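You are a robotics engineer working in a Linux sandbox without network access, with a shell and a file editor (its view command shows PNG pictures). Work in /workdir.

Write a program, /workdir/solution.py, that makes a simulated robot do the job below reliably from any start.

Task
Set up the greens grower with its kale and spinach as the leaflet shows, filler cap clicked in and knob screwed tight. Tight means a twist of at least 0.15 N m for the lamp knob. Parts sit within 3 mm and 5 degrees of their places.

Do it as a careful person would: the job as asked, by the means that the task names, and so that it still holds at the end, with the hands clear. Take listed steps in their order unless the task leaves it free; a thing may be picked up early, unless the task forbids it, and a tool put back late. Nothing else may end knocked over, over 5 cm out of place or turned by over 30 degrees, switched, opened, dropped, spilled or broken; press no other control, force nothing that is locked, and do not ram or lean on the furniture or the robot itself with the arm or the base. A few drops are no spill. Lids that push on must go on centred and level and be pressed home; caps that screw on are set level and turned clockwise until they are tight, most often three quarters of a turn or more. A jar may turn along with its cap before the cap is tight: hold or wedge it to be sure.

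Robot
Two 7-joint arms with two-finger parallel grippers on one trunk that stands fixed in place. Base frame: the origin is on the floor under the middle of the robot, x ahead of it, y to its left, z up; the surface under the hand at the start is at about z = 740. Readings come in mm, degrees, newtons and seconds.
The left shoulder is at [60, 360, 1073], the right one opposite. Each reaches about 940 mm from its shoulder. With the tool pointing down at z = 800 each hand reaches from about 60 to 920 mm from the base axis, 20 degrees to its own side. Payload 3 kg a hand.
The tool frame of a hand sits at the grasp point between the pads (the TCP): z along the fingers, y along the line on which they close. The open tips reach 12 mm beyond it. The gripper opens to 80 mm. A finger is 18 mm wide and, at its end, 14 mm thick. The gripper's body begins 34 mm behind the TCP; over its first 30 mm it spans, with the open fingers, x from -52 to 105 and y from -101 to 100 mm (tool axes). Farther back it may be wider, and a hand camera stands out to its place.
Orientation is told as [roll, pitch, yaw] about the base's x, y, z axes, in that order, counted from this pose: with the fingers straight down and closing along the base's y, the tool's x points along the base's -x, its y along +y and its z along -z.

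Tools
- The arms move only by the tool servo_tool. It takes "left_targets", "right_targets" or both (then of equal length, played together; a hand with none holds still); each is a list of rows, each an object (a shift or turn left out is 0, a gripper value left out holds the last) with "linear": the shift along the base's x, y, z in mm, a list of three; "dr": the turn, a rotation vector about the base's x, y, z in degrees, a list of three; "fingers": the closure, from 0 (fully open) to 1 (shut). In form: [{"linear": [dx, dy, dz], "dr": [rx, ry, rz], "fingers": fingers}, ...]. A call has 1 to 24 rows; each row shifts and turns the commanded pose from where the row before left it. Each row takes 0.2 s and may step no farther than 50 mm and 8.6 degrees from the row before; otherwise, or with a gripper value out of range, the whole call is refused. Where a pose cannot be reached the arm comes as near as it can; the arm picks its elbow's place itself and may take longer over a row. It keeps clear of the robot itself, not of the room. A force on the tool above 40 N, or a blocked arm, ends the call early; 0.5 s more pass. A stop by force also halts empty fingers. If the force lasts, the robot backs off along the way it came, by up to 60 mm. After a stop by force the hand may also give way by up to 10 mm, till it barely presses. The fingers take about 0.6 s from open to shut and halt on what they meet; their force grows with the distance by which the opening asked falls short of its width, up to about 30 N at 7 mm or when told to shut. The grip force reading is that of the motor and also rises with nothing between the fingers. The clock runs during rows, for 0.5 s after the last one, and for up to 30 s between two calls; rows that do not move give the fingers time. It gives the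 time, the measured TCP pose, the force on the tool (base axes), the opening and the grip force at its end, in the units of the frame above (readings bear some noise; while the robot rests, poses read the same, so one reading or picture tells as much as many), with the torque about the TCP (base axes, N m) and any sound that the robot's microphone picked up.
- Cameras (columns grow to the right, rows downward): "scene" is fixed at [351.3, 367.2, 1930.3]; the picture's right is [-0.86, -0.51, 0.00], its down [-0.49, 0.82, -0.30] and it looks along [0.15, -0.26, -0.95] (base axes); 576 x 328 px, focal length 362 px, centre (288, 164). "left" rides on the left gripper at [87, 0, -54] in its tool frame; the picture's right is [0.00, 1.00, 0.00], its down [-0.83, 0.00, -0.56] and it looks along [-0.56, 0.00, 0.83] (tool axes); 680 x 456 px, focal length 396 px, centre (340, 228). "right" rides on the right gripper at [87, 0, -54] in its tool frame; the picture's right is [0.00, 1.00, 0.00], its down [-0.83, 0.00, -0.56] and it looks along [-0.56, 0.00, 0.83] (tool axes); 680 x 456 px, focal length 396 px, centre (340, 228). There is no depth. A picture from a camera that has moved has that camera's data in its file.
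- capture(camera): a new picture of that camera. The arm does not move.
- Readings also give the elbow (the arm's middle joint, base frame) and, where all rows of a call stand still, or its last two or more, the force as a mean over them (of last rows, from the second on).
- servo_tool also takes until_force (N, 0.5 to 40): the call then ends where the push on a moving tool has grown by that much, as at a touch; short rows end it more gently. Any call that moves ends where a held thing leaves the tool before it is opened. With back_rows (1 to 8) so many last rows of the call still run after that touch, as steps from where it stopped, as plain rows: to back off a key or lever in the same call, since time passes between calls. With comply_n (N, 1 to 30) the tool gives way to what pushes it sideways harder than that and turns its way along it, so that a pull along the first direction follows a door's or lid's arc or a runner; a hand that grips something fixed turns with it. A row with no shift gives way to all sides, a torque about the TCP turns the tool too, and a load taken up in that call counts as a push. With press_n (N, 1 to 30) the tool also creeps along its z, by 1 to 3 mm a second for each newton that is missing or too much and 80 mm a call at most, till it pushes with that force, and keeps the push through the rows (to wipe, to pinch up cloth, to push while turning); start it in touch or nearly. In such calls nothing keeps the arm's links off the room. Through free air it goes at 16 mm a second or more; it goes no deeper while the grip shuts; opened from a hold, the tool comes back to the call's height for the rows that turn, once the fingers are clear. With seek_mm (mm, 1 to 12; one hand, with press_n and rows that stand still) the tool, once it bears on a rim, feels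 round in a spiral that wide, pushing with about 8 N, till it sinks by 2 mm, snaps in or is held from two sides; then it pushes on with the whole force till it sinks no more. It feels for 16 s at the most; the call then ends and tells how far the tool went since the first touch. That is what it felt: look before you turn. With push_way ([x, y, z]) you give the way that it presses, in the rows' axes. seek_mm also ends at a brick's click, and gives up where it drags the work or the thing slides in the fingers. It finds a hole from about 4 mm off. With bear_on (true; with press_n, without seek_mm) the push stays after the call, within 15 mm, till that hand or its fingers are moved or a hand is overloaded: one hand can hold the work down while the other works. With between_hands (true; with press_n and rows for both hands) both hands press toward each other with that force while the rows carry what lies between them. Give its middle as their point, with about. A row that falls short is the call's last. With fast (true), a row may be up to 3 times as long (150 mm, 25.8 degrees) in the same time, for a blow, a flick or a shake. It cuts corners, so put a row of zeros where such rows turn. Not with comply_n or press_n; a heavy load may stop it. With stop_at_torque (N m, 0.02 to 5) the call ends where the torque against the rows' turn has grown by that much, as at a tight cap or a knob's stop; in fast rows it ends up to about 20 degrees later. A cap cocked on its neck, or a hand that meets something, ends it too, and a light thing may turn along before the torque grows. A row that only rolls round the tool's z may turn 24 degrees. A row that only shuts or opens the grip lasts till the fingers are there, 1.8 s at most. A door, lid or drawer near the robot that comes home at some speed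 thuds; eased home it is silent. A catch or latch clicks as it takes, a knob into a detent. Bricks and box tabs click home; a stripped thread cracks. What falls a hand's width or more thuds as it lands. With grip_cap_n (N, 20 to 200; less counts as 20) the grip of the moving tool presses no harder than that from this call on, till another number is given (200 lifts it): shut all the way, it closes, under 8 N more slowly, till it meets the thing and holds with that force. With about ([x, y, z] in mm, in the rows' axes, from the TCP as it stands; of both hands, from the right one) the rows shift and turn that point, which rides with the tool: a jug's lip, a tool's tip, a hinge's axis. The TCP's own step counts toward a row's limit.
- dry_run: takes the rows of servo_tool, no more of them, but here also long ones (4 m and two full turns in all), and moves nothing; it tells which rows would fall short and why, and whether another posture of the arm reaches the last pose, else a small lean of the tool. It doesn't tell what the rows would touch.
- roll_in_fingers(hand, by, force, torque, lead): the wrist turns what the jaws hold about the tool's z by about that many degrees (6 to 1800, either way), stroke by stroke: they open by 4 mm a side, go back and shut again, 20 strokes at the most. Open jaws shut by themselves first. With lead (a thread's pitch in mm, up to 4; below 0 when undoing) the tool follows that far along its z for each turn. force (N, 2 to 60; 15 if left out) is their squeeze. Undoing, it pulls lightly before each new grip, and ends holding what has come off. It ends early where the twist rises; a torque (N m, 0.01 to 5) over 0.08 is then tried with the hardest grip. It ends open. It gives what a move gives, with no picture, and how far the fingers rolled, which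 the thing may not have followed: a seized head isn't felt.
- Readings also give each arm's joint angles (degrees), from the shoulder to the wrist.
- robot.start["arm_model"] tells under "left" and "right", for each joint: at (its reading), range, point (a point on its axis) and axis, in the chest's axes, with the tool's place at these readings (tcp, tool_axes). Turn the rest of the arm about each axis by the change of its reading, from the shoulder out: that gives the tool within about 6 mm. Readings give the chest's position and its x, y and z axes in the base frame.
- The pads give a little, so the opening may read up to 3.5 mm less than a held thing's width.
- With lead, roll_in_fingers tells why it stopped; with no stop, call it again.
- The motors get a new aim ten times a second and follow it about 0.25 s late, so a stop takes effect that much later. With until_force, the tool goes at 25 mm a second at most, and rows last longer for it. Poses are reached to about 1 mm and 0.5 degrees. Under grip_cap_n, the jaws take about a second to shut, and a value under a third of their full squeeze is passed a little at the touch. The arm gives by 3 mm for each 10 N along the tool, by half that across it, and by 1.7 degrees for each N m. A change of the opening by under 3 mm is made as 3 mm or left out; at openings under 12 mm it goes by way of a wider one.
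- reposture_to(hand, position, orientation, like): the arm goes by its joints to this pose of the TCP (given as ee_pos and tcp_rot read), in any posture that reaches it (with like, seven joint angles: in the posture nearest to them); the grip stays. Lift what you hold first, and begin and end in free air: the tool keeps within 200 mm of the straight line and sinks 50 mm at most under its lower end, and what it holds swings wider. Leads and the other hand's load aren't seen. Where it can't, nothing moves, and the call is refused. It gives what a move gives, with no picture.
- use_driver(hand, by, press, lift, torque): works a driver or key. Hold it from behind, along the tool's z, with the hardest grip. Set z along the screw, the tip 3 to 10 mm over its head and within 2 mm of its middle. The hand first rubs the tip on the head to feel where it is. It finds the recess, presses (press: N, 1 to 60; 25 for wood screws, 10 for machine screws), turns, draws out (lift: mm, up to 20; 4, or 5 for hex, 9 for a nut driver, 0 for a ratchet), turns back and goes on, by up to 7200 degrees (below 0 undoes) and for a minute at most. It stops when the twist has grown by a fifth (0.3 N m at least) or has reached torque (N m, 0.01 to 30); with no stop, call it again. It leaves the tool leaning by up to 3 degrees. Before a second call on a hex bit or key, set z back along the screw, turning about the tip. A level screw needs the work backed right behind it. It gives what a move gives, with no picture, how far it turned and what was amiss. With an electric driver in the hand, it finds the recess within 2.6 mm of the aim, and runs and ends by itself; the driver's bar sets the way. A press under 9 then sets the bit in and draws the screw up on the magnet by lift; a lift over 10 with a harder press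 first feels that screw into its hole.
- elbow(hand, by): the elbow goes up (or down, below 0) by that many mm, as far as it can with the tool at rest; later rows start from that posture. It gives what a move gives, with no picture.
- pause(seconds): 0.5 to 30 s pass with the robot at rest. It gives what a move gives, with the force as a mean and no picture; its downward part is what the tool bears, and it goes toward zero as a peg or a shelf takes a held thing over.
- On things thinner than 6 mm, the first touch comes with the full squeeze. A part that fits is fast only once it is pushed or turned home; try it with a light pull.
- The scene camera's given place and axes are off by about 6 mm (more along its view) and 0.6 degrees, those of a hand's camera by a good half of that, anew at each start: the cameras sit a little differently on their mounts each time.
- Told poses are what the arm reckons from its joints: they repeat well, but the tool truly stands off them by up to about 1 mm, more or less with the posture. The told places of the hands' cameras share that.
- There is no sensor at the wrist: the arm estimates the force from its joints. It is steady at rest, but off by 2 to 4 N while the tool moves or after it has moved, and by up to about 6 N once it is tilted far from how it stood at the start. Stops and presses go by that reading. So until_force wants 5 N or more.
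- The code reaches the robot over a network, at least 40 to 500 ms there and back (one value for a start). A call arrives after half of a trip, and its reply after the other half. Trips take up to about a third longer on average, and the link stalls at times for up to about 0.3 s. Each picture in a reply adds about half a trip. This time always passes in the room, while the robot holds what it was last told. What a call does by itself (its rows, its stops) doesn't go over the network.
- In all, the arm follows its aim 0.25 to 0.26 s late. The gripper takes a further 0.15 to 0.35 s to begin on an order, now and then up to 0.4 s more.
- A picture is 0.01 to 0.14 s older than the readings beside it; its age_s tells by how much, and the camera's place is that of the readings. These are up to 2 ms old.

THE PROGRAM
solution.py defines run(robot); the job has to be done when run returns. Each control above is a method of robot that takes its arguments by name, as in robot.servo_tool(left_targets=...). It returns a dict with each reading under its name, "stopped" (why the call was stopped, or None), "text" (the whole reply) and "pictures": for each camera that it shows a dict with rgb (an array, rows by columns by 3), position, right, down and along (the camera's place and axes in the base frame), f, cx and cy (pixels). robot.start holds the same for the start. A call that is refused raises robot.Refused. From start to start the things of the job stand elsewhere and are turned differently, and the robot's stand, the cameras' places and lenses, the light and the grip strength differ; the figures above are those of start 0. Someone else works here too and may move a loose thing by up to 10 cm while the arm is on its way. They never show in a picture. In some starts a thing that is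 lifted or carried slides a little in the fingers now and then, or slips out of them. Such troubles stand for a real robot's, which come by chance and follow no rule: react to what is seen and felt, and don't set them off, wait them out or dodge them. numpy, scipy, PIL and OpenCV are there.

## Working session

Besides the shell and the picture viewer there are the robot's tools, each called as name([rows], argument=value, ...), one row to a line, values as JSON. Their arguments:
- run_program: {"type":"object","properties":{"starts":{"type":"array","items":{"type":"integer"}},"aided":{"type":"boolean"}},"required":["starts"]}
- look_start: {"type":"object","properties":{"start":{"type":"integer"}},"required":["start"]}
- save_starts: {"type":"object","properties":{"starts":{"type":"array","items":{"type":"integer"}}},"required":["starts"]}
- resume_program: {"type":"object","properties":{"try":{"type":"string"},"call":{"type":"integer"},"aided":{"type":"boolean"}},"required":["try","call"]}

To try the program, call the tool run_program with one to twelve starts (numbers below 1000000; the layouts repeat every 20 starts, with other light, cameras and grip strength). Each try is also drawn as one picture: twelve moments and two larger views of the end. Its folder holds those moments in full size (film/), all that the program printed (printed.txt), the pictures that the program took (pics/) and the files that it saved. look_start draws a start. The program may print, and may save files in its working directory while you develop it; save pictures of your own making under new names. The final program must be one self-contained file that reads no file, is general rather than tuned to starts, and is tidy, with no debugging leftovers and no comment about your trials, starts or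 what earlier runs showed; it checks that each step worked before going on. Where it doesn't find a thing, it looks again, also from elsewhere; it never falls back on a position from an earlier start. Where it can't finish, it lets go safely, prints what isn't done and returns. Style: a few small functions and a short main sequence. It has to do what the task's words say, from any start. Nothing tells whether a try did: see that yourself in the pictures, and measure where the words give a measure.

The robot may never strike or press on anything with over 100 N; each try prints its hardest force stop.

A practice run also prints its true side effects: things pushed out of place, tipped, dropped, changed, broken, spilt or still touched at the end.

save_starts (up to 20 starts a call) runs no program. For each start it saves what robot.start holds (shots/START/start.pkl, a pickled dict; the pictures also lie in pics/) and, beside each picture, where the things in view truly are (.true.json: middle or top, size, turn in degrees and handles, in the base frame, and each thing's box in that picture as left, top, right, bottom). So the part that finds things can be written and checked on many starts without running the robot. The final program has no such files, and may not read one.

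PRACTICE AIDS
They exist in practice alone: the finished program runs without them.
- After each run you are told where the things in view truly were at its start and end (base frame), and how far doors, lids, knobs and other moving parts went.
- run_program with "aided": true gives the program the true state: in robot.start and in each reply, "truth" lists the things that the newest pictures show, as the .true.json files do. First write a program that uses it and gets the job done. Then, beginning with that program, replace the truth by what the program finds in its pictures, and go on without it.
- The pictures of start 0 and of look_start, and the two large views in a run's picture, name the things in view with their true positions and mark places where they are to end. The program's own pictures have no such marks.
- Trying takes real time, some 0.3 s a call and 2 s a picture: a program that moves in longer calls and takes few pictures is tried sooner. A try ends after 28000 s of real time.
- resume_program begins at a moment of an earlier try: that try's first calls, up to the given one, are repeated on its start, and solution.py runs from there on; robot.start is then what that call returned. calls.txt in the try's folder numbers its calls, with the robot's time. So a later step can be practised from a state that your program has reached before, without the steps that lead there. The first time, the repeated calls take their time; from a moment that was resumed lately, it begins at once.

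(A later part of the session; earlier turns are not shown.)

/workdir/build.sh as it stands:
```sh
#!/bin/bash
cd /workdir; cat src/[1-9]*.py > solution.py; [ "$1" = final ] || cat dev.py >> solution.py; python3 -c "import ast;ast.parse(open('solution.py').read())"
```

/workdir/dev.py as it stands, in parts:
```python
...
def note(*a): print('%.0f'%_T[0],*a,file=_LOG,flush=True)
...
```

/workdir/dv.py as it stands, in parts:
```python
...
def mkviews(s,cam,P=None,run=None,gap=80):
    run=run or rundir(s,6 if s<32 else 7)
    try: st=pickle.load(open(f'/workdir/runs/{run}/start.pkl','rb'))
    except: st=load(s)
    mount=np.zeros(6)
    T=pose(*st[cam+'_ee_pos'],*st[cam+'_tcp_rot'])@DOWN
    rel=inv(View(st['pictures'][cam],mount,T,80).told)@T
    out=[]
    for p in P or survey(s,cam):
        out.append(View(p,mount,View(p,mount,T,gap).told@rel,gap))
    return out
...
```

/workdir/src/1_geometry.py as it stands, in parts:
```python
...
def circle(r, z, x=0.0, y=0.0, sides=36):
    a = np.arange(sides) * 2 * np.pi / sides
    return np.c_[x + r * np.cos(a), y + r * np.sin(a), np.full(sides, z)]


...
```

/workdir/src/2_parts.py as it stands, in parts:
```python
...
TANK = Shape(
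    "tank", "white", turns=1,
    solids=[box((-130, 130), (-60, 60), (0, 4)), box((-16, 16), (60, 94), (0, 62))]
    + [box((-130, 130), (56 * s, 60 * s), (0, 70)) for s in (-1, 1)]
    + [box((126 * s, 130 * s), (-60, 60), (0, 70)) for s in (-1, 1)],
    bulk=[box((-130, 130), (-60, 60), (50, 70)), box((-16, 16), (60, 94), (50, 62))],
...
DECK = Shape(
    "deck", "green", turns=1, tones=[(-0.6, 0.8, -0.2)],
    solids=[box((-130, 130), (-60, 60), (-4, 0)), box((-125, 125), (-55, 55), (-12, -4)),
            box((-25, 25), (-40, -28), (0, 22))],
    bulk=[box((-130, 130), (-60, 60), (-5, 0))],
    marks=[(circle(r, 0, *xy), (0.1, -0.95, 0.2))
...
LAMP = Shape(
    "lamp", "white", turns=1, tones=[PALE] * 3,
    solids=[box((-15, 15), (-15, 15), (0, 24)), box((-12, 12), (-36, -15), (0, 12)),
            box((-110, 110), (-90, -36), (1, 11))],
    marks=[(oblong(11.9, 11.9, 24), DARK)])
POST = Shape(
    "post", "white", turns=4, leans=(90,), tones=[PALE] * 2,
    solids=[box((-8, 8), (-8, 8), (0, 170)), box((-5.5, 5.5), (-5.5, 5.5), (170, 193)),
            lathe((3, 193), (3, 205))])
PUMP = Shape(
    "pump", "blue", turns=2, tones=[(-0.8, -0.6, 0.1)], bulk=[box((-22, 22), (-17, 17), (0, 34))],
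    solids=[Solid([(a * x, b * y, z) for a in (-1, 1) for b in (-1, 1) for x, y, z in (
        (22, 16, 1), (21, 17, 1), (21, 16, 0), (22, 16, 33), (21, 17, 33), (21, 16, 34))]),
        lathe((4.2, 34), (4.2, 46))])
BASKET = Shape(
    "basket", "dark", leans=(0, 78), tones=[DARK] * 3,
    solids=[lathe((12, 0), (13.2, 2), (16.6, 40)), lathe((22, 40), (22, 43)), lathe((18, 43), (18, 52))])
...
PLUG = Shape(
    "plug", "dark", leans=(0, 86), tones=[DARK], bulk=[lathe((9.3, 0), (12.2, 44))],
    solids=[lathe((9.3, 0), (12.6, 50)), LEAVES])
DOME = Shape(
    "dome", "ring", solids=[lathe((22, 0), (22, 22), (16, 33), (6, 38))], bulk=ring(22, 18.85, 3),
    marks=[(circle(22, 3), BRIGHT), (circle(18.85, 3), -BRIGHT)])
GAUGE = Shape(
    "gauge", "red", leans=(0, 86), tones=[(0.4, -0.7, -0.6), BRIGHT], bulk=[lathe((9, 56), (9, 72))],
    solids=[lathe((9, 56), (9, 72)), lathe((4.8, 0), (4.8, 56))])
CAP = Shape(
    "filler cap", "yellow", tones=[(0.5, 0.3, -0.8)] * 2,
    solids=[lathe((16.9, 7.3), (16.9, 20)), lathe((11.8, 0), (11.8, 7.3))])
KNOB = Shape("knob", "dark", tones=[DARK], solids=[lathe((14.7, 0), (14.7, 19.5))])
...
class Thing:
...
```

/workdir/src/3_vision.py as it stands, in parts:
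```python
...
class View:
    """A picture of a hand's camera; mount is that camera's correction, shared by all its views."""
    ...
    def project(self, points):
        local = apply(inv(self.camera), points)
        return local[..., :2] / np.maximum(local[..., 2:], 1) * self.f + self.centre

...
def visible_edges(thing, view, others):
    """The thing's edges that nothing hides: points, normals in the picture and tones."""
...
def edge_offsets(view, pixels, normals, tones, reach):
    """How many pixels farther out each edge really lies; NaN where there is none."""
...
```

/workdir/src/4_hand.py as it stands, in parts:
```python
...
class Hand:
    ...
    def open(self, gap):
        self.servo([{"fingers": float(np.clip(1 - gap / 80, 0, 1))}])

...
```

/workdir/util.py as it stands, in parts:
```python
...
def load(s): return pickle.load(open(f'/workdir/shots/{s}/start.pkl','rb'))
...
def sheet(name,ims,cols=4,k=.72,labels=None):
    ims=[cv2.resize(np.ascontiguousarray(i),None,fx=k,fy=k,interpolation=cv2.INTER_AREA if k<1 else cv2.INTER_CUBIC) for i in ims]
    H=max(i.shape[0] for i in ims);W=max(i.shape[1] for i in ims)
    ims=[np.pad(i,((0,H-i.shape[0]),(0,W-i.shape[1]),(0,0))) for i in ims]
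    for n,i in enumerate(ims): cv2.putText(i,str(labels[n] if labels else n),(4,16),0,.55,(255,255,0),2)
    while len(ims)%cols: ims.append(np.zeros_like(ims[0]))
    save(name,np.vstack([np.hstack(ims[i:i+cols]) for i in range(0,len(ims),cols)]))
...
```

```bash
cd /workdir; cat src/6_job.py; cat dev.py dv.py util.py
```

```text
# ---------------------------------------------------------------- handling the parts

@dataclass
class Grip:
    point: tuple          # where the tool's centre goes, in the part's frame
    width: float
    yaws: tuple = (0,)    # 0 closes along the part's y
    force: float = 200


GRIPS = {
    PUMP: Grip((0, 0, 35), 44, (90,)), DECK: Grip((0, -34, 14), 12, (0, 180)),
    BASKET: Grip((0, 0, 56.5), 36), PLUG: Grip((0, 0, 49), 25, force=20), DOME: Grip((0, 0, 16), 44, force=20),
    GAUGE: Grip((0, 0, 70), 18), CAP: Grip((0, 0, 21.5), 33.8), KNOB: Grip((0, 0, 17), 29),
    POST: Grip((0, 0, 152), 16), LAMP: Grip((0, 0, 25.5), 30, (0, 180))}
SLACK = 10     # how much wider than a part the fingers open


@dataclass
class Seat:
    shape: Shape
    on: Thing             # the part that takes it
    place: np.ndarray     # its pose in that part's frame
    depth: float          # how far it goes in
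    push: float = 6
    short: float = 0      # how far above its place the fingers have to let it go
    leaves: str = None

    @property
    def pose(self):
        return self.on.pose @ self.place


def alike(shape, T):
    """The poses that look the same as T."""
    return [T @ pose(yaw=a) for a in np.arange(0, 360, 360 / (shape.turns or 36))]


def lying(thing):
    return tilt(thing.pose) > 45


def plan(scene, hand, thing, goals):
    """The best (cost, pose of the thing, grasp in its frame, goal) to take it to one of the goals."""
    grip = GRIPS[thing.shape]
    if lying(thing):
        starts = [pose(*thing.pose[:3, 3], pitch=tilt(thing.pose), yaw=heading(thing.pose[:3, 2]))]
        point = np.array(grip.point) + ([-2.5, 0, 0] if thing.shape is POST else [-4, 0, -9])
        grasps = [pose(*point, pitch=-lean) @ pose(yaw=yaw) @ DOWN for lean in (50, 58, 66, 85, 105) for yaw in (0, 180)]
    else:
        starts = alike(thing.shape, thing.pose)
        grasps = [pose(*grip.point, yaw=yaw) @ DOWN for yaw in grip.yaws]
    best = (np.inf,)
    for grasp in grasps:
        take = scene.costs(hand, [T @ grasp for T in starts], grip.width + SLACK, thing)
        if take.min() < best[0]:
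            put = scene.costs(hand, [T @ grasp for T in goals], grip.width + SLACK, thing)
            if take.min() + put.min() < best[0]:
                best = take.min() + put.min(), starts[take.argmin()], grasp, goals[put.argmin()]
    return best


def pick(scene, hand, thing, grasp):
    """Looks at the thing from close by, takes it and checks that it is in the fingers."""
    grip = GRIPS[thing.shape]
    hand.travel(thing.pose @ grasp @ pose(z=-60), scene.cruising_height)
    view = hand.look()
    wobble = 0.1 if tilt(thing.pose) < 3 else 3
    fit([thing], [view], (4, 4, 0.6, wobble, wobble, 3), scene.things, reaches=(12, 8, 5, 3, 2))
    if thing.support < 0.55:
        raise Mishap(f"the {thing.shape.name} is not where it was")
    hand.open(grip.width + SLACK)
    hand.go(thing.pose @ grasp @ pose(z=-30))
    hand.go(thing.pose @ grasp, step=6, until_force=8)
    hand.shut(grip.force)
    if not -5 < hand.gap - grip.width < 2.5:
        raise Mishap(f"the fingers missed the {thing.shape.name}")
    held = inv(hand.pose) @ thing.pose
    held[1, 3] -= apply(held, grip.point)[1]
    scene.loose.remove(thing)
    hand.load = Thing(thing.shape, held)
    hand.go(shifted(hand.aim, UP * 30), step=12)


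def see_load(scene, hand, view):
    """Measures how the load sits in the fingers."""
    load = Thing(hand.load.shape, view.tool @ hand.load.pose)
    fit([load], [view], (2, 0.6, 1, 1, 3, 1), reaches=(12, 8, 5, 3, 2), axes=view.tool[:3, :3])
    hand.load.pose = inv(view.tool) @ load.pose
    return load


def see_seat(scene, seat, views, others):
    base = seat.on if seat.on.shape is not BASKET else scene.grower[2]
    before = base.pose
    fit([base], views, (4, 4, 1.5, 0.15, 0.15, 2), scene.grower + others, reaches=(12, 8, 5, 3, 2))
    change, base.pose = base.pose @ inv(before), before
    scene.shift_grower(change)
    if base.support < 0.5:
        raise Mishap("the grower is not where it was")


def upright_grasp(hand, goal):
    """The tool pose that puts the load at the goal; a round load keeps its turn."""
    held = hand.load.pose
    if not hand.load.shape.turns:
        goal = goal @ pose(yaw=heading((inv(goal) @ hand.aim @ held)[:3, 0]))
    return goal @ inv(held)


def insert(scene, hand, seat, goal):
    """Sets the load into its seat and lets go."""
    turn = inv(seat.pose) @ goal
    hand.travel(shifted(goal @ inv(hand.load.pose), UP * (seat.depth + (22 if seat.shape is not DECK else 70))),
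                scene.cruising_height + (120 if seat.shape is POST else 0))
    view = hand.look()
    load = see_load(scene, hand, view)
    see_seat(scene, seat, [view], [load])
    home = upright_grasp(hand, seat.pose @ turn)
    hand.aim = hand.pose
    hand.go(shifted(home, UP * (seat.depth + 4)), step=10)
    hand.look()
    hand.move(shifted(home, UP * (seat.short or -4)), step=4, until_force=6)
    note("insert", seat.shape.name, (hand.pose[:3, 3] - home[:3, 3]).round(2))
    if hand.pose[2, 3] - home[2, 3] > seat.short + 2.5:
        hand.press(max(seat.push, 8), seek_mm=4)
        note("sought", seat.shape.name, (hand.pose[:3, 3] - home[:3, 3]).round(2))
    if seat.push > 8:
        hand.press(seat.push, 2)
        note("pressed", seat.shape.name, (hand.pose[:3, 3] - home[:3, 3]).round(2))
    hand.look()
    if seat.shape is KNOB:
        hand.reply = hand.robot.roll_in_fingers(hand=hand.side, by=1500, force=25, torque=0.25, lead=1.0)
        hand.aim = hand.pose
    release(hand)
    placed = Thing(seat.shape, seat.pose @ turn)
    scene.grower.append(placed)
    hand.go(shifted(hand.aim, UP * 50))
    hand.look()
    return placed


def release(hand):
    hand.open(GRIPS[hand.load.shape].width + SLACK)
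    hand.load = None


def leaf_colour(thing, views):
    points = grid_in((-10, -10, 54), (10, 10, 64), 3)
    return max(("green", "purple"), key=lambda colour: colour_share(thing, views, colour, points))


def install(scene, hand, seat):
    options = [t for t in scene.loose if t.shape is seat.shape and getattr(t, "leaves", None) == seat.leaves]
    goals = [shifted(T, UP * seat.short) for T in alike(seat.shape, seat.pose)]
    plans = [(plan(scene, hand, t, goals), t) for t in options]
    best, thing = min(plans, key=lambda p: p[0][0])
    note("plan", seat.shape.name, [round(p[0][0]) if p[0][0] < 1e9 else None for p in plans])
    if np.isinf(best[0]):
        raise Mishap(f"no way to take the {seat.shape.name}")
    _, thing.pose, grasp, goal = best
    pick(scene, hand, thing, grasp)
    return insert(scene, hand, seat, shifted(goal, -UP * seat.short))


def park(scene, hand):
    hand.travel(pose(330, 520 * hand.sign, 1060) @ DOWN, scene.cruising_height)


def views_of(scene, hand, sights):
    views = []
    for x, y, distance, yaw, pitch in sights:
        goal = eyeing([x, y, TABLE + 30], distance, yaw, pitch)
        if hand.postures([goal])[1][0] < np.inf:
            hand.travel(goal, scene.cruising_height)
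            views.append(hand.look())
    return views


def around(hand, point, sights):
    out = heading(point - hand.shoulder)
    return [(*point[:2], distance, out + yaw, pitch) for distance, yaw, pitch in sights]


def survey(scene, left, right):
    park(scene, right)
    area = ((300, -200), (920, 700))
    wide = views_of(scene, left, ((640, 400, 450, 0, 10), (640, 100, 440, 0, 15),
                                  (640, 200, 440, -90, 8), (640, 350, 440, 80, 8)))
    for _ in range(2):
        found = find({TANK: 1, DECK: 1}, wide, area)
        fit(found, wide, (8, 8, 2, 0.1, 0.1, 5), found, reaches=(12, 8, 6, 4, 3, 2), calibrate=True)
    tank, deck = sorted(found, key=lambda t: t.shape is DECK)
    wide += views_of(scene, left, around(left, tank.middle, ((290, 70, 0), (290, -70, 0), (330, 0, -15))))
    fit(found, wide, (3, 3, 2, 0.1, 0.1, 2), found, reaches=(6, 4, 3, 2, 2), calibrate=True)
    x, y = deck.middle[:2]
    scene.grower = [tank]
    scene.loose = [deck] + find({LAMP: 1, POST: 1}, wide, ((x - 330, y - 150), (x, y + 150)), found)
    park(scene, left)
    close = views_of(scene, right, around(right, tank.middle, ((290, 70, 0), (290, -70, 0), (330, 0, -15))))
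    over = views_of(scene, right, ((500, -210, 430, 0, 15), (720, -210, 400, 0, 22),
                                   (600, -100, 430, -90, 8), (600, -290, 430, 90, 8)))
    mine = Thing(TANK, tank.pose)
    fit([mine], close + over, (3, 3, 2, 0.1, 0.1, 1), reaches=(14, 10, 6, 4, 3, 2, 2), calibrate=True)
    small = find({BASKET: 4, PLUG: 4, DOME: 4, PUMP: 1, GAUGE: 1, CAP: 1, KNOB: 1}, over + close,
                 ((280, -540), (920, 200)), scene.things)
    fit([mine] + small, over + close, (3, 3, 1, 0.2, 0.2, 2), small + [mine], reaches=(3, 2), calibrate=True)
    for thing in small:
        thing.leaves = leaf_colour(thing, over) if thing.shape is PLUG else None
    scene.loose += small
    scene.chart(wide + close + over)
    note("mounts", left.mount.round(2), right.mount.round(2), "arms differ", (mine.middle - tank.middle).round(2))
    note([(t.shape.name, t.pose[:3, 3].round().tolist(), round(tilt(t.pose)), round(t.merit, 2)) for t in scene.things])


def run(robot):
    scene, left, right = Scene(), Hand(robot, "left"), Hand(robot, "right")
    survey(scene, left, right)
    tank = scene.grower[0]
    install(scene, right, Seat(PUMP, tank, pose(*PUMP_FRAME, 4), 10))
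    park(scene, right)
    deck = install(scene, left, Seat(DECK, tank, pose(z=74), 8))
    park(scene, left)
    baskets = [install(scene, right, Seat(BASKET, deck, pose(*xy, -40), 40)) for xy in BASKET_HOLES]
    for basket, leaves in zip(baskets, ("purple", "purple", "green", "green")):
        install(scene, right, Seat(PLUG, basket, pose(z=3), 49, short=14, leaves=leaves))
    for basket in baskets:
        install(scene, right, Seat(DOME, basket, pose(z=43), 12))
    install(scene, right, Seat(GAUGE, deck, pose(*GAUGE_HOLE, -56), 56))
    install(scene, right, Seat(CAP, deck, pose(*FILLER_HOLE, -7.3), 7.3, push=25))
    park(scene, right)
    post = install(scene, left, Seat(POST, tank, pose(*SOCKET, 20), 42))
    lamp = install(scene, left, Seat(LAMP, post, pose(z=170) @ inv(pose(*post.pose[:3, 3]) @ inv(post.pose) @ np.eye(4)) @ np.eye(4), 35) if 0 else
                   Seat(LAMP, post, inv(post.pose) @ tank.pose @ pose(*SOCKET, 190), 35))
    park(scene, left)
    install(scene, right, Seat(KNOB, lamp, pose(z=30), 6))
    park(scene, right)


# ======== development hooks
import pickle as _pk, traceback as _tb, time as _time
_LOG=open('log.txt','w');_N=[0];_VIEWS=[];_T=[0]
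def note(*a): print('%.0f'%_T[0],*a,file=_LOG,flush=True)
class _Proxy:
    def __init__(s,r): s.r=r;s.start=r.start;s.Refused=r.Refused
    def __getattr__(s,n):
        def f(**k):
            _N[0]+=1
            try: rep=getattr(s.r,n)(**k)
            except s.r.Refused as e: note('   #%d REFUSED'%_N[0],n,e);raise
            _T[0]=rep['time_s']
            h=k.get('hand') or k.get('camera') or ('left' if 'left_targets' in k else 'right')
            rows=k.get(h+'_targets');d={a:b for a,b in k.items() if a not in(h+'_targets','hand','like','position','orientation','push_way')}
            if rows: d['n']=len(rows);d['d']=np.sum([r.get('linear',[0,0,0]) for r in rows],0).round(1).tolist()
            if rows and 'fingers' in rows[0]: d['f']=round(rows[0]['fingers'],2)
            extra=[l for l in rep['text'].split('\n') if l.strip() and not l.startswith(('left_','right_','time_s','chest'))]
            note('   #%d'%_N[0],n[:5],h[0],d,rep[h+'_ee_pos'],rep[h+'_tcp_rot'],'F',rep[h+'_wrist_force'],'g',rep[h+'_finger_gap'],rep[h+'_finger_force'],('STOP '+str(rep['stopped'])) if rep['stopped'] else '',' / '.join(extra)[:400] if n!='capture' else '')
            return rep
        return f
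_look=Hand.look
def _look2(self):
    v=_look(self);v.n=_N[0];v.side=self.side;v.gap=self.gap
    _VIEWS.append(dict(n=v.n,side=v.side,pic={k:x for k,x in self.reply['pictures'][self.side].items()},tool=v.tool,gap=v.gap,mount=self.mount.copy(),fits=[]));return v
Hand.look=_look2
_fit=fit
def fit(things,views,doubt,others=(),*a,**k):
    before=[t.pose.copy() for t in things];_fit(things,views,doubt,others,*a,**k)
    if len(views)<=2 and _DEPTH[0]==0:
        A=k.get('axes',np.eye(3))
        for t,b in zip(things,before):
            note('  fit',t.shape.name,[v.n for v in views],'d',((t.middle-apply(b,t.shape.middle))@A).round(2),(turn_between(b,t.pose)@A).round(1),'sup %.2f'%t.support)
            for v in views:
                for r in _VIEWS:
                    if r['n']==v.n: r['fits'].append(dict(name=t.shape.name,before=b,after=t.pose.copy(),doubt=doubt,axes=A,others=[(o.shape.name,o.pose.copy()) for o in others if o is not t]))
_DEPTH=[0];_find=find
def find(*a,**k):
    _DEPTH[0]+=1
    try: return _find(*a,**k)
    finally: _DEPTH[0]-=1
_run=run
def run(robot):
    try: _run(_Proxy(robot))
    except Exception as e: note(_tb.format_exc());print('EXC',repr(e)[:150])
    finally:
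        for r in _VIEWS: r['pic']['rgb']=None
        _pk.dump(_VIEWS,open('views.pkl','wb'))
import glob as _g,time
for _f in sorted(_g.glob('/workdir/src/[1-9]*.py')): exec(compile(open(_f).read(),_f,'exec'))
from util import *
DOWN=np.diag([-1.,1,-1,1])
def mkviews(s,cam,P=None,run=None,gap=80):
    run=run or rundir(s,6 if s<32 else 7)
    try: st=pickle.load(open(f'/workdir/runs/{run}/start.pkl','rb'))
    except: st=load(s)
    mount=np.zeros(6)
    T=pose(*st[cam+'_ee_pos'],*st[cam+'_tcp_rot'])@DOWN
    rel=inv(View(st['pictures'][cam],mount,T,80).told)@T
    out=[]
    for p in P or survey(s,cam):
        v=View(p,mount,None,gap);v.tool=v.told@rel;out.append(v)
    return out
NAMES={'grower tank':TANK,'water pump':PUMP,'planting deck':DECK,'net basket':BASKET,'kale plug':PLUG,'spinach plug':PLUG,'clear dome':DOME,'water gauge':GAUGE,'lamp hood':LAMP,'filler cap':CAP}
def draw(view,things,k=2,others=()):
    im=cv2.resize(view.rgb.astype(np.uint8),None,fx=k,fy=k,interpolation=cv2.INTER_CUBIC)
    for t in things:
        X,n,tn=visible_edges(t,view,others)
        if not len(X): continue
        uv=view.project(X);d=edge_offsets(view,uv,n,tn,2)
        for u,e in zip(uv,d): cv2.circle(im,tuple(np.round(((u+.5)*k-.5)*4).astype(int)),4,(0,255,0) if abs(e)<1.2 else (255,0,0),-1,cv2.LINE_AA,2)
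    return im
import pickle,json,numpy as np,cv2
from PIL import Image
def load(s): return pickle.load(open(f'/workdir/shots/{s}/start.pkl','rb'))
def truth(s): return json.load(open(f'/workdir/shots/{s}/pics/000_scene.true.json'))['things']
def save(name,img,k=1):
    if k!=1: img=cv2.resize(img,None,fx=k,fy=k,interpolation=cv2.INTER_CUBIC)
    Image.fromarray(img).save(f'/workdir/v/{name}.png')
import glob,os
def pics(run,cam='left'):
    out=[]
    for f in sorted(glob.glob(f'/workdir/runs/{run}/pics/*_{cam}.png')):
        j=json.load(open(f[:-4]+'.json'))
        p={k:(np.array(v,float) if isinstance(v,list) else v) for k,v in j.items()}
        p['rgb']=np.array(Image.open(f).convert('RGB'));p['name']=os.path.basename(f)[:-4];out.append(p)
    return out
def sheet(name,ims,cols=4,k=.72,labels=None):
    ims=[cv2.resize(np.ascontiguousarray(i),None,fx=k,fy=k,interpolation=cv2.INTER_AREA if k<1 else cv2.INTER_CUBIC) for i in ims]
    H=max(i.shape[0] for i in ims);W=max(i.shape[1] for i in ims)
    ims=[np.pad(i,((0,H-i.shape[0]),(0,W-i.shape[1]),(0,0))) for i in ims]
    for n,i in enumerate(ims): cv2.putText(i,str(labels[n] if labels else n),(4,16),0,.55,(255,255,0),2)
    while len(ims)%cols: ims.append(np.zeros_like(ims[0]))
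    save(name,np.vstack([np.hstack(ims[i:i+cols]) for i in range(0,len(ims),cols)]))
def rundir(s,n=None):
    g=sorted(glob.glob(f'/workdir/runs/{"%03d"%n if n else "*"}_start{s}'));return os.path.basename(g[-1])
def survey(s,cam): return pics(rundir(s,6 if s<32 else 7),cam)[1:]
```

```bash
cd /workdir; python3 - <<'E'
s=open('dv.py').read()
s=s.replace("v=View(p,mount,None,gap);v.tool=v.told@rel;out.append(v)","out.append(View(p,mount,View(p,mount,T,gap).told@rel,gap))")
open('dv.py','w').write(s)
E
cat t2.py | head -40; ./build.sh
```

```text
from dv import *
import sys
def one(s):
    t0=time.time();V=mkviews(s,'left');A=((300,-150),(920,680))
    G=[]
    for sh in (TANK,DECK):
        g=guesses(sh,V,A,3);G.append(g[0])
    g0=[g.pose.copy() for g in G]
    fit(G,V,(8,8,2,.2,.2,5),G,reaches=(14,12,8,6,4,3,2,2),calibrate=True)
    F=find({TANK:1,DECK:1,LAMP:1,POST:1},V,A)
    t1=time.time()-t0
    o=[]
    for t in truth(s%20):
        sh=NAMES.get(t['name'])
        if sh in (TANK,DECK):
            T=pose(*t['centre'],yaw=t['yaw'])@(pose(0,-18,-35) if sh is TANK else pose(0,0,-5))
            if sh is DECK: D=T
            f=[f for f in F if f.shape is sh]
            g=g0[sh is DECK]
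            o.append('%s g%d/%d '%(sh.name,length(g[:3,3]-T[:3,3]),length(turn_between(g,T)))+('%s %.1f m%.2f'%((f[0].pose[:3,3]-T[:3,3]).round(1),length(turn_between(T,f[0].pose)),f[0].merit) if f else 'MISS'))
    for sh in (LAMP,POST):
        f=[f for f in F if f.shape is sh]
        o.append('%s %s %s m%.2f'%(sh.name,(inv(D)@f[0].pose)[:3,3].round(),(inv(D)@f[0].pose)[:3,2 if sh is POST else 0].round(1),f[0].merit) if f else sh.name+' MISS')
    riv=max([(round(float(m-f.merit),2),t.shape.name) for m,t in find.rated for f in F if t.shape is f.shape and (length(t.middle-f.middle)>10 or length(turn_between(t.pose,f.pose))>30)] or [0])
    print(s,'%.0fs'%t1,' | '.join(o),riv,flush=True)
    return V,F
if __name__=='__main__':
    for s in map(int,sys.argv[1:]): V,F=one(s)
    sheet('a',[draw(v,F,2,F) for v in V],2,.7)
```

View /workdir/start0/pics/000_scene.png

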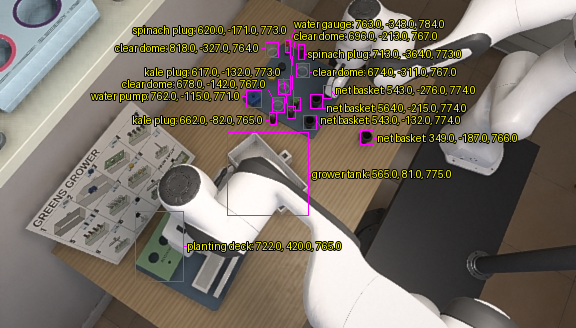

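run_program(starts=[0])

```text
start 0: the program ran to its end; ended at 3 s after 3 calls; force stops 0; side effects: none; picture: runs/008_start0/film.png
truly, at the start (base frame, mm): grower tank middle [565.0, 81.0, 775.0], turned 164.0 degrees; water pump middle [762.0, -115.0, 771.0], turned -111.0 degrees; planting deck middle [722.0, 420.0, 765.0], turned -85.0 degrees; net basket middle [543.0, -132.0, 774.0], turned -90.0 degrees; kale plug middle [662.0, -82.0, 765.0], turned 172.0 degrees; clear dome middle [678.0, -142.0, 767.0], turned -127.0 degrees; net basket middle [564.0, -215.0, 774.0], turned 15.0 degrees; kale plug middle [617.0, -132.0, 773.0], turned -90.0 degrees; clear dome middle [696.0, -213.0, 767.0], turned -76.0 degrees; net basket middle [543.0, -276.0, 774.0], turned -90.0 degrees; spinach plug middle [713.0, -364.0, 773.0], turned 5.0 degrees; clear dome middle [674.0, -311.0, 767.0], turned 98.0 degrees; net basket middle [349.0, -187.0, 766.0], turned -85.0 degrees; spinach plug middle [620.0, -171.0, 773.0], turned -93.0 degrees; clear dome middle [818.0, -327.0, 764.0], turned -176.0 degrees; water gauge middle [763.0, -348.0, 784.0], turned -90.0 degrees
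truly, at the end (base frame, mm): grower tank middle [565.0, 81.0, 775.0], turned 164.0 degrees; water pump middle [762.0, -115.0, 771.0], turned -111.0 degrees; planting deck middle [722.0, 420.0, 765.0], turned -85.0 degrees; net basket middle [543.0, -132.0, 774.0], turned -90.0 degrees; kale plug middle [662.0, -82.0, 765.0], turned 172.0 degrees; clear dome middle [678.0, -142.0, 767.0], turned -127.0 degrees; net basket middle [564.0, -215.0, 774.0], turned 15.0 degrees; kale plug middle [617.0, -132.0, 773.0], turned -90.0 degrees; clear dome middle [696.0, -213.0, 767.0], turned -76.0 degrees; net basket middle [543.0, -276.0, 774.0], turned -90.0 degrees; spinach plug middle [713.0, -364.0, 773.0], turned 5.0 degrees; clear dome middle [674.0, -311.0, 767.0], turned 98.0 degrees; net basket middle [349.0, -187.0, 766.0], turned -85.0 degrees; spinach plug middle [620.0, -171.0, 773.0], turned -93.0 degrees; clear dome middle [818.0, -327.0, 764.0], turned -176.0 degrees; water gauge middle [763.0, -348.0, 784.0], turned -90.0 degrees
EXC KeyError('time_s')
```

```bash
cd /workdir; cat runs/008_start0/log.txt; sed -i "s/_T\[0\]=rep\['time_s'\]/_T[0]=rep.get('time_s',_T[0])/" dev.py; python3 - <<'E'
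import pickle
print(open('/workdir/explib.py').read()[:1800])
E
cat runs/005*/printed.txt | head -30
```

```text
2    #1 repos r {} [329.9, -520.6, 1060.3] [-0.2, 0.1, 0.0] F [0.5, 1.4, -0.1] g 80.1 0.1  
3    #2 repos l {} [533.1, 400.1, 1113.7] [0.1, 9.9, -0.1] F [1.4, -1.8, -0.3] g 80.1 0.1  
3 Traceback (most recent call last):
  File "solution.py", line 1045, in run
    try: _run(_Proxy(robot))
         ~~~~^^^^^^^^^^^^^^^
  File "solution.py", line 981, in run
    survey(scene, left, right)
    ~~~~~~^^^^^^^^^^^^^^^^^^^^
  File "solution.py", line 951, in survey
    wide = views_of(scene, left, ((640, 400, 450, 0, 10), (640, 100, 440, 0, 15),
                                  (640, 200, 440, -90, 8), (640, 350, 440, 80, 8)))
  File "solution.py", line 939, in views_of
    views.append(hand.look())
                 ~~~~~~~~~^^
  File "solution.py", line 1025, in _look2
    v=_look(self);v.n=_N[0];v.side=self.side;v.gap=self.gap
  File "solution.py", line 670, in look
    self.reply = self.robot.capture(camera=self.side)
                 ~~~~~~~~~~~~~~~~~~^^^^^^^^^^^^^^^^^^
  File "solution.py", line 1014, in f
    _T[0]=rep['time_s']
          ~~~^^^^^^^^^^
KeyError: 'time_s'

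import numpy as np, pickle
from scipy.spatial.transform import Rotation as Rot
R0=np.diag([-1.,1.,-1.])
def rot(rpy): return Rot.from_euler('xyz',rpy,degrees=True).as_matrix()
CAM=np.array([87.,0,-54]); AX=np.array([-.5606,0,.8281])
class Arm:
    def __init__(s,robot,h):
        s.r=robot;s.h=h;s.last=robot.start
        m=robot.start['arm_model'][h];s.m={k:np.array(v,float) for k,v in m.items()}
        s.m['point']+=[0,0,1073];s.m['tcp']+=[0,0,1073]
    @property
    def p(s): return np.array(s.last[s.h+'_ee_pos'],float)
    @property
    def R(s): return rot(s.last[s.h+'_tcp_rot'])
    def fk(s,q):
        m=s.m;R=np.eye(3);t=np.zeros(3);P=[];A=[]
        for a,pt,d in zip(m['axis'],m['point'],np.radians(q-m['at'])):
            P.append(R@pt+t);A.append(R@a)
            Q=Rot.from_rotvec(a*d).as_matrix();t=t+R@(pt-Q@pt);R=R@Q
        p=R@m['tcp']+t;A=np.array(A)
        return p,R@m['tool_axes'].T,np.vstack([np.cross(A,p-np.array(P)).T/300,A.T])
    def ik(s,p,R):
        best=None;lo,hi=s.m['range'].T;sg=1 if s.h=='right' else -1
        az=np.degrees(np.arctan2(p[1]+sg*360,p[0]-60))
        for j7 in (-100,0,100):
            q=np.array([sg*az,15,0,120,0,50,j7-45.])
            for it in range(60):
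                pp,RR,J=s.fk(q)
                e=np.r_[(p-pp)/300,Rot.from_matrix(R@RR.T).as_rotvec()]
                Ji=J.T@np.linalg.inv(J@J.T+1e-4*np.eye(6))
                g=np.zeros(7);g[2]=-np.radians(q[2])*.5;g[4]=-np.radians(q[4])*.15
                dq=np.degrees(Ji@e+(np.eye(7)-Ji@J)@g);dq*=min(1,25/abs(dq).max())
                q=np.clip(q+dq,lo+2,hi-2)
            if np.linalg.norm(e)<3e-3:
                c=abs(q[2])+abs(q[4])*.3+abs(q[6]+45)*.1
                if best is None or c<best[0]: best=(c,q)
        return None if best is None else best[1]
  
left jump err [-0.6 -0.1  0.4] [ 0.  -0.1  0. ] None [-19. -32.   0. 153.  -0.  59. -19.] [ 1. -0. -1.  0. -0. -0.  0.] 1.7
right jump err [ 0.5 -1.2 -0.1] [ 0.1  0.2 -0.1] None [39. 24.  0. 94.  0. 61.  9.] [-1. -0.  1.  0. -0.  0.  0.] 4.4
right jump err [ 0.5 -0.9  0.3] [ 0.1  0.1 -0. ] None [ 38.  45.  -1.  61.  -7.  80. -52.] [-1. -0.  1.  0. -1. -0.  0.] 2.4
right jump err [ 0.  -0.1  0.2] [ 0.  -0.1  0. ] None [  38.   49.   -2.   57.   -8.   70. -111.] [-1. -0.  2.  0. -2. -0.  1.] 3.1
right jump err [ 0.  -0.2  0.2] [-0.1  0.2 -0.2] None [ 28.  27.   2.  99.   9.  49. -56.] [-1.  0.  1. -0. -1.  0.  1.] 2.2
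right jump err [-0.1  0.1 -0.4] [ 0.   0.  -0.2] None [43. 34.  0. 82.  0. 64. 53.] [ 1.  0. -2.  0.  1.  0. -0.] 3.5
right jump err [-0.2  0.9 -0.8] [-0.1 -0.1  0. ] None [ 12.  39.   1.  63.   6. 108.  13.] [ 1. -0. -2.  0.  1. -0. -0.] 2.7
right jump err [-0.1 -0.1 -0.4] [-0.  -0.2  0. ] None [ 13.  14.  -1. 111. -11.  57. -71.] [-2. -0.  2.  0. -1. -0.  0.] 3.7
right jump err [ 0.3  0.5 -0.1] [-0.   0.1 -0.2] None [ 17.  16.   1. 110.  12.  53.  91.] [ 2.  0. -2. -0.  1.  0. -0.] 4.8
right jump err [-0.1  0.1  0. ] [ 0.   0.2 -0.1] None [  17.   11.   -2.  121.  -16.   31. -142.] [-4.  0.  4. -0. -1.  0.  1.] 6.3
right jump err [-0.1 -0.1  0.4] [-0.1 -0.1 -0.2] None [22. 41.  0. 76.  0. 63. 22.] [-0. -0.  0. -0. -0.  0.  0.] 4.8
right go [  0.1   0.1 -77.1] err [0.6 0.3 0.4] [-0.1 -0.1  0.3] None [-1.0, -0.3, 1.5]
right go [ 0.   0.  76.3] err [-1.1 -0.2 -0.9] [-0.   0.1 -0. ] None [-1.1, -0.2, -1.7]
right jump err [ 0.4 -0.   0.3] [ 0.2 -0.2  0.2] None [ 13.  30.   4.  99.  19.  38. -57.] [-1. -0.  1.  0. -1. -0.  0.] 2.6
right go [ -0.4   0.  -89.9] err [-0.3 -0.  -0. ] [-0.2  0.1 -0.2] None [-0.2, 0.8, 0.6]
right go [ 0.   0.  89.6] err [-0.4 -0.4 -0.4] [0. 0. 0.] None [1.0, -2.1, -0.8]
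NO IK [np.float64(773.4951678997597), np.float64(-78.18007128086131), 950] [0, 15, 20]
right go [0.  0.  0.4] err [ 0.1  0.2 -0.2] [0. 0. 0.] None [1.3, -1.6, -0.9]
right jump err [-0.3  0.4 -0.1] [ 0.1 -0.1  0.2] None [14. 33.  0. 89.  0. 58. 14.] [ 0. -0. -0.  0.  0. -0. -0.] 2.5
right go [  0.3  -0.4 -78.3] err [ 0.5 -0.5  0.6] [ 0.1  0.2 -0.3] None [-0.1, -0.6, 0.5]
right go [ 0.   0.  77.8] err [-0.6 -0.3 -0.2] [-0.1  0.1  0. ] None [0.1, -0.5, 0.0]
right jump err [0.2 0.2 0. ] [ 0.2  0.2 -0. ] None [ 25.  38.  -3.  82. -15.  62. 100.] [ 0.  0. -0. -0.  0.  0. -0.] 2.8
right go [ -0.2  -0.2 -69. ] err [-0.1 -0.4  0.6] [-0.2 -0.2  0. ] None [0.6, 1.5, -1.1]
right go [ 0.   0.  68.4] err [-0.5 -0.3 -1.5] [-0.1  0.2  0. ] None [0.1, 2.1, 0.2]
right jump err [ 0.  -0.1  0.6] [0.1 0.2 0.1] None [14. 59. -0. 42. -1. 94. -6.] [-1.  0.  2. -1. -1.  0.  0.] 3.4
right go [-0.000e+00  1.000e-01 -1.046e+02] err [-0.3  0.2 -0.8] [0.1 0.1 0.1] None [-0.6, 0.2, 0.3]
right go [  0.    0.  104.8] err [ 0.2  0.  -0.2] [-0.4 -0.4  0. ] None [-0.5, 0.4, -1.0]
right jump err [ 0.  -0.1 -0.1] [0.1 0.1 0.2] None [ 5. 31.  0. 93.  0. 56.  5.] [ 0.  0. -0. -0.  0.  0. -0.] 2.3
right go [ -0.    0.1 -66.6] err [ 0.1 -0.1  1. ] [ 0.1 -0.  -0.3] None [-0.2, 0.3, -0.1]
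right go [ 0.   0.  65.7] err [-0.1  0.5 -0.9] [0. 0. 0.] None [-0.3, -0.9, -1.1]
```

```bash
cd /workdir; python3 - <<'E'
s=open('src/4_hand.py').read()
s=s.replace('''        self.reply = self.robot.capture(camera=self.side)
        return View(self.reply["pictures"][self.side], self.mount, self.pose, self.gap)''','''        picture = self.robot.capture(camera=self.side)["pictures"][self.side]
        return View(picture, self.mount, self.pose, self.gap)''')
open('src/4_hand.py','w').write(s)
s=open('dev.py').read()
s=s.replace("            _T[0]=rep.get('time_s',_T[0])\n","            _T[0]=rep.get('time_s',_T[0])\n            if n=='capture':\n                _PIC[0]=rep['pictures'][k['camera']];note('   #%d capture'%_N[0],k['camera']);return rep\n")
s=s.replace("_T=[0]","_T=[0];_PIC=[0]")
s=s.replace("self.reply['pictures'][self.side].items()}","_PIC[0].items() if k!='rgb'}")
s=s.replace("        for r in _VIEWS: r['pic']['rgb']=None\n","")
open('dev.py','w').write(s)
E
./build.sh; ls runs/008_start0 runs/008_start0/pics; cat runs/008_start0/calls.txt
```

```text
runs/008_start0:
calls.txt
film
film.png
log.txt
pics
printed.txt
solution.py
views.pkl

runs/008_start0/pics:
000_left.json
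000_left.png
000_right.json
000_right.png
000_scene.json
000_scene.png
003_left.json
003_left.png
1 2.0 s reposture_to
2 3.1 s reposture_to
3 3.2 s capture
```

run_program(starts=[0])

```text
start 0: the program ran to its end; ended at 79 s after 41 calls; force stops 0; side effects: grower pump is still touched; picture: runs/009_start0/film.png
truly, at the start (base frame, mm): grower tank middle [565.0, 81.0, 775.0], turned 164.0 degrees; water pump middle [762.0, -115.0, 771.0], turned -111.0 degrees; planting deck middle [722.0, 420.0, 765.0], turned -85.0 degrees; net basket middle [543.0, -132.0, 774.0], turned -90.0 degrees; kale plug middle [662.0, -82.0, 765.0], turned 172.0 degrees; clear dome middle [678.0, -142.0, 767.0], turned -127.0 degrees; net basket middle [564.0, -215.0, 774.0], turned 15.0 degrees; kale plug middle [617.0, -132.0, 773.0], turned -90.0 degrees; clear dome middle [696.0, -213.0, 767.0], turned -76.0 degrees; net basket middle [543.0, -276.0, 774.0], turned -90.0 degrees; spinach plug middle [713.0, -364.0, 773.0], turned 5.0 degrees; clear dome middle [674.0, -311.0, 767.0], turned 98.0 degrees; net basket middle [349.0, -187.0, 766.0], turned -85.0 degrees; spinach plug middle [620.0, -171.0, 773.0], turned -93.0 degrees; clear dome middle [818.0, -327.0, 764.0], turned -176.0 degrees; water gauge middle [763.0, -348.0, 784.0], turned -90.0 degrees
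truly, at the end (base frame, mm): grower tank middle [565.0, 81.0, 775.0], turned 164.0 degrees; water pump middle [575.0, 120.0, 802.0], turned -16.0 degrees; planting deck middle [722.0, 420.0, 765.0], turned -85.0 degrees; net basket middle [543.0, -132.0, 774.0], turned -90.0 degrees; kale plug middle [662.0, -82.0, 765.0], turned 172.0 degrees; clear dome middle [678.0, -142.0, 767.0], turned -127.0 degrees; net basket middle [564.0, -215.0, 774.0], turned 15.0 degrees; kale plug middle [617.0, -132.0, 773.0], turned -90.0 degrees; clear dome middle [696.0, -213.0, 767.0], turned -76.0 degrees; net basket middle [543.0, -276.0, 774.0], turned -90.0 degrees; spinach plug middle [713.0, -364.0, 773.0], turned 5.0 degrees; clear dome middle [674.0, -311.0, 767.0], turned 98.0 degrees; net basket middle [349.0, -187.0, 766.0], turned -85.0 degrees; spinach plug middle [620.0, -171.0, 773.0], turned -93.0 degrees; clear dome middle [818.0, -327.0, 764.0], turned -176.0 degrees; water gauge middle [763.0, -348.0, 784.0], turned -90.0 degrees
EXC Mishap('the grower is not where it was')
```

```bash
cd /workdir; cut -c1-330 runs/009_start0/log.txt | grep -v '^  ' | tail -42
```

```text
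13    #9 capture left
20    #10 repos l {} [507.4, 31.2, 956.5] [0.0, -0.1, 41.2] F [0.0, 1.5, -0.7] g 80.1 0.1  
20    #11 capture left
25    #12 repos l {} [576.6, 156.3, 956.9] [-0.1, -0.1, -98.9] F [-0.2, -0.1, -1.4] g 80.1 0.1  
25    #13 capture left
28    #14 repos l {} [432.2, 155.2, 957.7] [0.0, -15.2, -28.6] F [0.7, -1.1, -0.8] g 80.1 0.0  
28    #15 capture left
32    #16 repos l {} [329.8, 520.1, 1060.6] [-0.1, 0.0, -0.2] F [2.2, -0.3, -0.5] g 80.1 0.0  
36    #17 repos r {} [592.0, 10.7, 956.8] [0.0, 0.1, 111.2] F [1.1, 1.5, -0.8] g 80.1 0.0  
36    #18 capture right
41    #19 repos r {} [498.1, 117.9, 957.1] [-0.1, -0.1, -28.9] F [0.1, 2.2, -0.3] g 80.1 0.1  
41    #20 capture right
44    #21 repos r {} [450.5, -18.1, 957.3] [0.2, -15.1, 41.3] F [2.1, 3.0, 0.3] g 80.1 0.0  
44    #22 capture right
46    #23 repos r {} [429.9, -210.9, 1102.4] [0.1, 15.2, -0.2] F [0.2, 1.6, 0.0] g 80.1 0.0  
46    #24 capture right
49    #25 repos r {} [697.1, -210.3, 1079.2] [-0.1, 22.0, 0.0] F [-0.1, 1.1, 0.2] g 80.1 0.1  
49    #26 capture right
52    #27 repos r {} [599.5, -400.9, 1090.8] [0.1, 7.9, 90.1] F [1.8, 2.0, -0.3] g 80.1 0.1  
52    #28 capture right
52 mounts [1.16 0.32 2.14 0.22 0.21 0.38] [-1.56 -0.79  3.34 -0.16  0.27 -0.32] arms differ [-0.15  0.68  0.34]
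52 [('deck', [721.0, 420.0, 759.0], 0, np.float64(0.81)), ('lamp', [628.0, 412.0, 747.0], 0, np.float64(0.83)), ('post', [500.0, 507.0, 761.0], 90, np.float64(0.78)), ('dome', [673.0, -311.0, 747.0], 0, np.float64(0.97)), ('dome', [695.0, -213.0, 747.0], 0, np.float64(0.95)), ('filler cap', [758.0, -231.0, 746.0], 0, np.float64(
52 plan pump [7]
65    #29 repos r {} [761.8, -115.2, 950.0] [-0.1, 0.2, -19.5] F [0.4, 2.0, -0.6] g 80.1 0.1  
66    #30 servo r {'n': 3, 'd': [0.0, 0.0, -108.9]} [762.7, -115.2, 842.1] [0.0, 0.1, -19.4] F [0.0, 2.2, -0.3] g 80.1 0.1  right joints allow a turn about the tool's z of: [90.0, -270.0]
66    #31 capture right
66   fit pump [31] d [ 1.5  -0.24 -3.08] [-0. -0. -1.] sup 0.86
67    #32 servo r {'n': 1, 'd': [0, 0, 0], 'f': 0.32} [762.2, -115.4, 841.3] [-0.1, 0.2, -19.4] F [-0.6, 2.4, -0.9] g 54.0 0.0  right joints allow a turn about the tool's z of: [90.0, -270.0]
68    #33 servo r {'n': 1, 'd': [1.5, -0.2, -33.1]} [763.8, -115.8, 807.9] [-0.1, 0.2, -20.4] F [-0.2, 1.7, -0.4] g 54.0 0.0  right joints allow a turn about the tool's z of: [90.0, -270.0]
70    #34 servo r {'until_force': 8, 'n': 6, 'd': [-0.0, 0.0, -30.0]} [763.8, -115.6, 778.2] [-0.1, 0.2, -20.4] F [0.0, 1.2, -0.5] g 54.0 0.1  right joints allow a turn about the tool's z of: [90.0, -270.0]
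72    #35 servo r {'grip_cap_n': 200, 'n': 1, 'd': [0, 0, 0], 'f': 1.0} [763.8, -115.6, 778.2] [-0.1, 0.1, -20.4] F [0.3, 1.4, -0.4] g 43.5 29.9  right joints allow a turn about the tool's z of: [90.0, -270.0]
72    #36 servo r {'n': 1, 'd': [0, 0, 0]} [763.8, -115.6, 778.2] [-0.1, 0.2, -20.4] F [0.2, 1.3, -0.5] g 43.5 29.9  right joints allow a turn about the tool's z of: [90.0, -270.0]
74    #37 servo r {'n': 3, 'd': [0.0, 0.0, 30.0]} [763.5, -115.8, 808.3] [-0.1, 0.1, -20.4] F [0.6, 2.1, -2.6] g 43.5 30.1  right joints allow a turn about the tool's z of: [90.0, -270.0]
75    #38 servo r {'n': 4, 'd': [0.0, 0.0, 142.0]} [763.6, -115.8, 950.0] [-0.1, 0.2, -20.4] F [0.8, 1.8, -2.9] g 43.5 29.7  right joints allow a turn about the tool's z of: [90.0, -270.0]
78    #39 repos r {} [576.0, 122.0, 949.8] [0.4, 0.4, 73.7] F [1.1, 1.5, -1.0] g 43.5 29.9  
79    #40 servo r {'n': 4, 'd': [0.0, 0.0, -140.3]} [576.4, 122.5, 809.9] [0.0, 0.1, 73.7] F [-0.4, 1.0, 1.0] g 43.5 29.8  right joints allow a turn about the tool's z of: [170.0, -200.0]
79    #41 capture right
79   fit pump [41] d [-0.93  0.77 -1.89] [-0.3 -0.4  0.1] sup 1.00
79   fit tank [41] d [0. 0. 0.] [0. 0. 0.] sup 0.00
79 Traceback (most recent call last):
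<run_path>.Mishap: the grower is not where it was
```

```bash
cd /workdir; cat >> dv.py <<'E'
SHAPES={s.name:s for s in (TANK,DECK,LAMP,POST,PUMP,BASKET,PLUG,DOME,GAUGE,CAP,KNOB)}
def recs(run):
    run=glob.glob(f'/workdir/runs/{run}*')[0] if not run.startswith('/') else run
    R={r['n']:r for r in pickle.load(open(run+'/views.pkl','rb'))}
    for r in R.values(): r['run']=run
    return R
def view_of(r,mount=None):
    p=dict(r['pic']);p['rgb']=np.array(Image.open('%s/pics/%03d_%s.png'%(r['run'],r['n'],r['side'])).convert('RGB'))
    v=View(p,r['mount'].copy() if mount is None else mount,r['tool'],r['gap']);v.n=r['n'];return v
def show(run,ns,k=1.5,cols=2,which='after',crop=None,name='a'):
    R=recs(run);ims=[]
    for n in ns:
        r=R[n];v=view_of(r)
        im=cv2.resize(v.rgb.astype(np.uint8),None,fx=k,fy=k,interpolation=cv2.INTER_CUBIC)
        for f in r['fits']:
            t=Thing(SHAPES[f['name']],f[which]);X,nn,tn=visible_edges(t,v,[Thing(SHAPES[a],b) for a,b in f['others']])
            if not len(X): continue
            uv=v.project(X);d=edge_offsets(v,uv,nn,tn,2)
            for u,e in zip(uv,d): cv2.circle(im,tuple(np.round(((u+.5)*k-.5)*4).astype(int)),4,(0,255,0) if abs(e)<1.2 else (255,0,0),-1,cv2.LINE_AA,2)
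        if crop: im=im[int(crop[1]*k):int(crop[3]*k),int(crop[0]*k):int(crop[2]*k)]
        ims.append(im)
    sheet(name,ims,cols,1,ns)
E
python3 -c "
from dv import *
show('009',[31,41],1.4)"; grep -n "deck', \[" runs/009_start0/log.txt | sed 's/np.float64//g'
```

```text
30:52 [('deck', [721.0, 420.0, 759.0], 0, (0.81)), ('lamp', [628.0, 412.0, 747.0], 0, (0.83)), ('post', [500.0, 507.0, 761.0], 90, (0.78)), ('dome', [673.0, -311.0, 747.0], 0, (0.97)), ('dome', [695.0, -213.0, 747.0], 0, (0.95)), ('filler cap', [758.0, -231.0, 746.0], 0, (0.91)), ('basket', [349.0, -186.0, 739.0], 0, (0.84)), ('basket', [542.0, -276.0, 748.0], 0, (0.81)), ('plug', [712.0, -364.0, 749.0], 0, (0.81)), ('knob', [746.0, -285.0, 747.0], 0, (0.77)), ('plug', [662.0, -82.0, 741.0], 0, (0.76)), ('basket', [563.0, -215.0, 747.0], 0, (0.73)), ('basket', [542.0, -132.0, 747.0], 0, (0.72)), ('gauge', [762.0, -348.0, 746.0], 0, (0.71)), ('dome', [677.0, -142.0, 747.0], 0, (0.69)), ('plug', [617.0, -132.0, 748.0], 0, (0.64)), ('dome', [812.0, -327.0, 743.0], 12, (0.63)), ('pump', [762.0, -115.0, 746.0], 0, (0.6)), ('plug', [619.0, -171.0, 749.0], 0, (0.59)), ('tank', [569.0, 98.0, 739.0], 0, (1.0))]Traceback (most recent call last):
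  File "<string>", line 3, in <module>
    show('009',[31,41],1.4)
    ~~~~^^^^^^^^^^^^^^^^^^^
  File "/workdir/dv.py", line 37, in show
    r=R[n];v=view_of(r)
             ~~~~~~~^^^
  File "/workdir/dv.py", line 32, in view_of
    p=dict(r['pic']);p['rgb']=np.array(Image.open('%s/pics/%03d_%s.png'%(r['run'],r['n'],r['side'])).convert('RGB'))
                                       ~~~~~~~~~~^^^^^^^^^^^^^^^^^^^^^^^^^^^^^^^^^^^^^^^^^^^^^^^^^^^
    fp = builtins.open(filename, "rb")
FileNotFoundError: [Errno 2] No such file or directory: '/workdir/runs/009_start0/pics/031_right.png'
```

View /workdir/v/a.png

```bash
cd /workdir; ls runs/009_start0/pics runs/009_start0; df -h /workdir /tmp | cat; du -sh runs shots; ls -la v/a.png
```

```text
runs/009_start0:
calls.txt
film
film.png
log.txt
pics
printed.txt
solution.py
views.pkl

runs/009_start0/pics:
000_left.json
000_left.png
000_right.json
000_right.png
000_scene.json
000_scene.png
003_left.json
003_left.png
005_left.json
005_left.png
008_left.json
008_left.png
010_left.json
010_left.png
013_left.json
013_left.png
015_left.json
015_left.png
018_left.json
018_left.png
022_right.json
022_right.png
025_right.json
025_right.png
027_right.json
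027_right.png
029_right.json
029_right.png
032_right.json
032_right.png
035_right.json
035_right.png
039_right.json
039_right.png
051_right.json
051_right.png
Filesystem      Size  Used Avail Use% Mounted on
/dev/vda        252G  1.8G   80G   3% /
/dev/vda        252G  1.8G   80G   3% /
294M	runs
69M	shots
-rw-r--r-- 1 agent agent 2659813 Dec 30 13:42 v/a.png
```

```bash
cd /workdir; tail -14 runs/009_start0/calls.txt | tr '\n' ';'; python3 - <<'E'
s=open('dv.py').read()
s=s.replace("    for r in R.values(): r['run']=run\n","    files=[f for f in sorted(glob.glob(run+'/pics/*.png'),key=lambda f:int(os.path.basename(f).split('_')[0])) if not os.path.basename(f).startswith('000_') and 'scene' not in f]\n    for r,f in zip(list(R.values())[::-1],files[::-1]): r['file']=f\n")
s=s.replace("Image.open('%s/pics/%03d_%s.png'%(r['run'],r['n'],r['side']))","Image.open(r['file'])")
open('dv.py','w').write(s)
E
python3 -c "
from dv import *
show('009',[31,41],1.4)"
```

```text
28 52.3 s capture;29 64.6 s reposture_to;30 65.8 s servo_tool;31 65.9 s capture;32 67.3 s servo_tool;33 68.3 s servo_tool;34 70.0 s servo_tool;35 71.7 s servo_tool;36 72.5 s servo_tool;37 73.7 s servo_tool;38 75.1 s servo_tool;39 77.5 s reposture_to;40 78.9 s servo_tool;41 79.0 s capture;
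```

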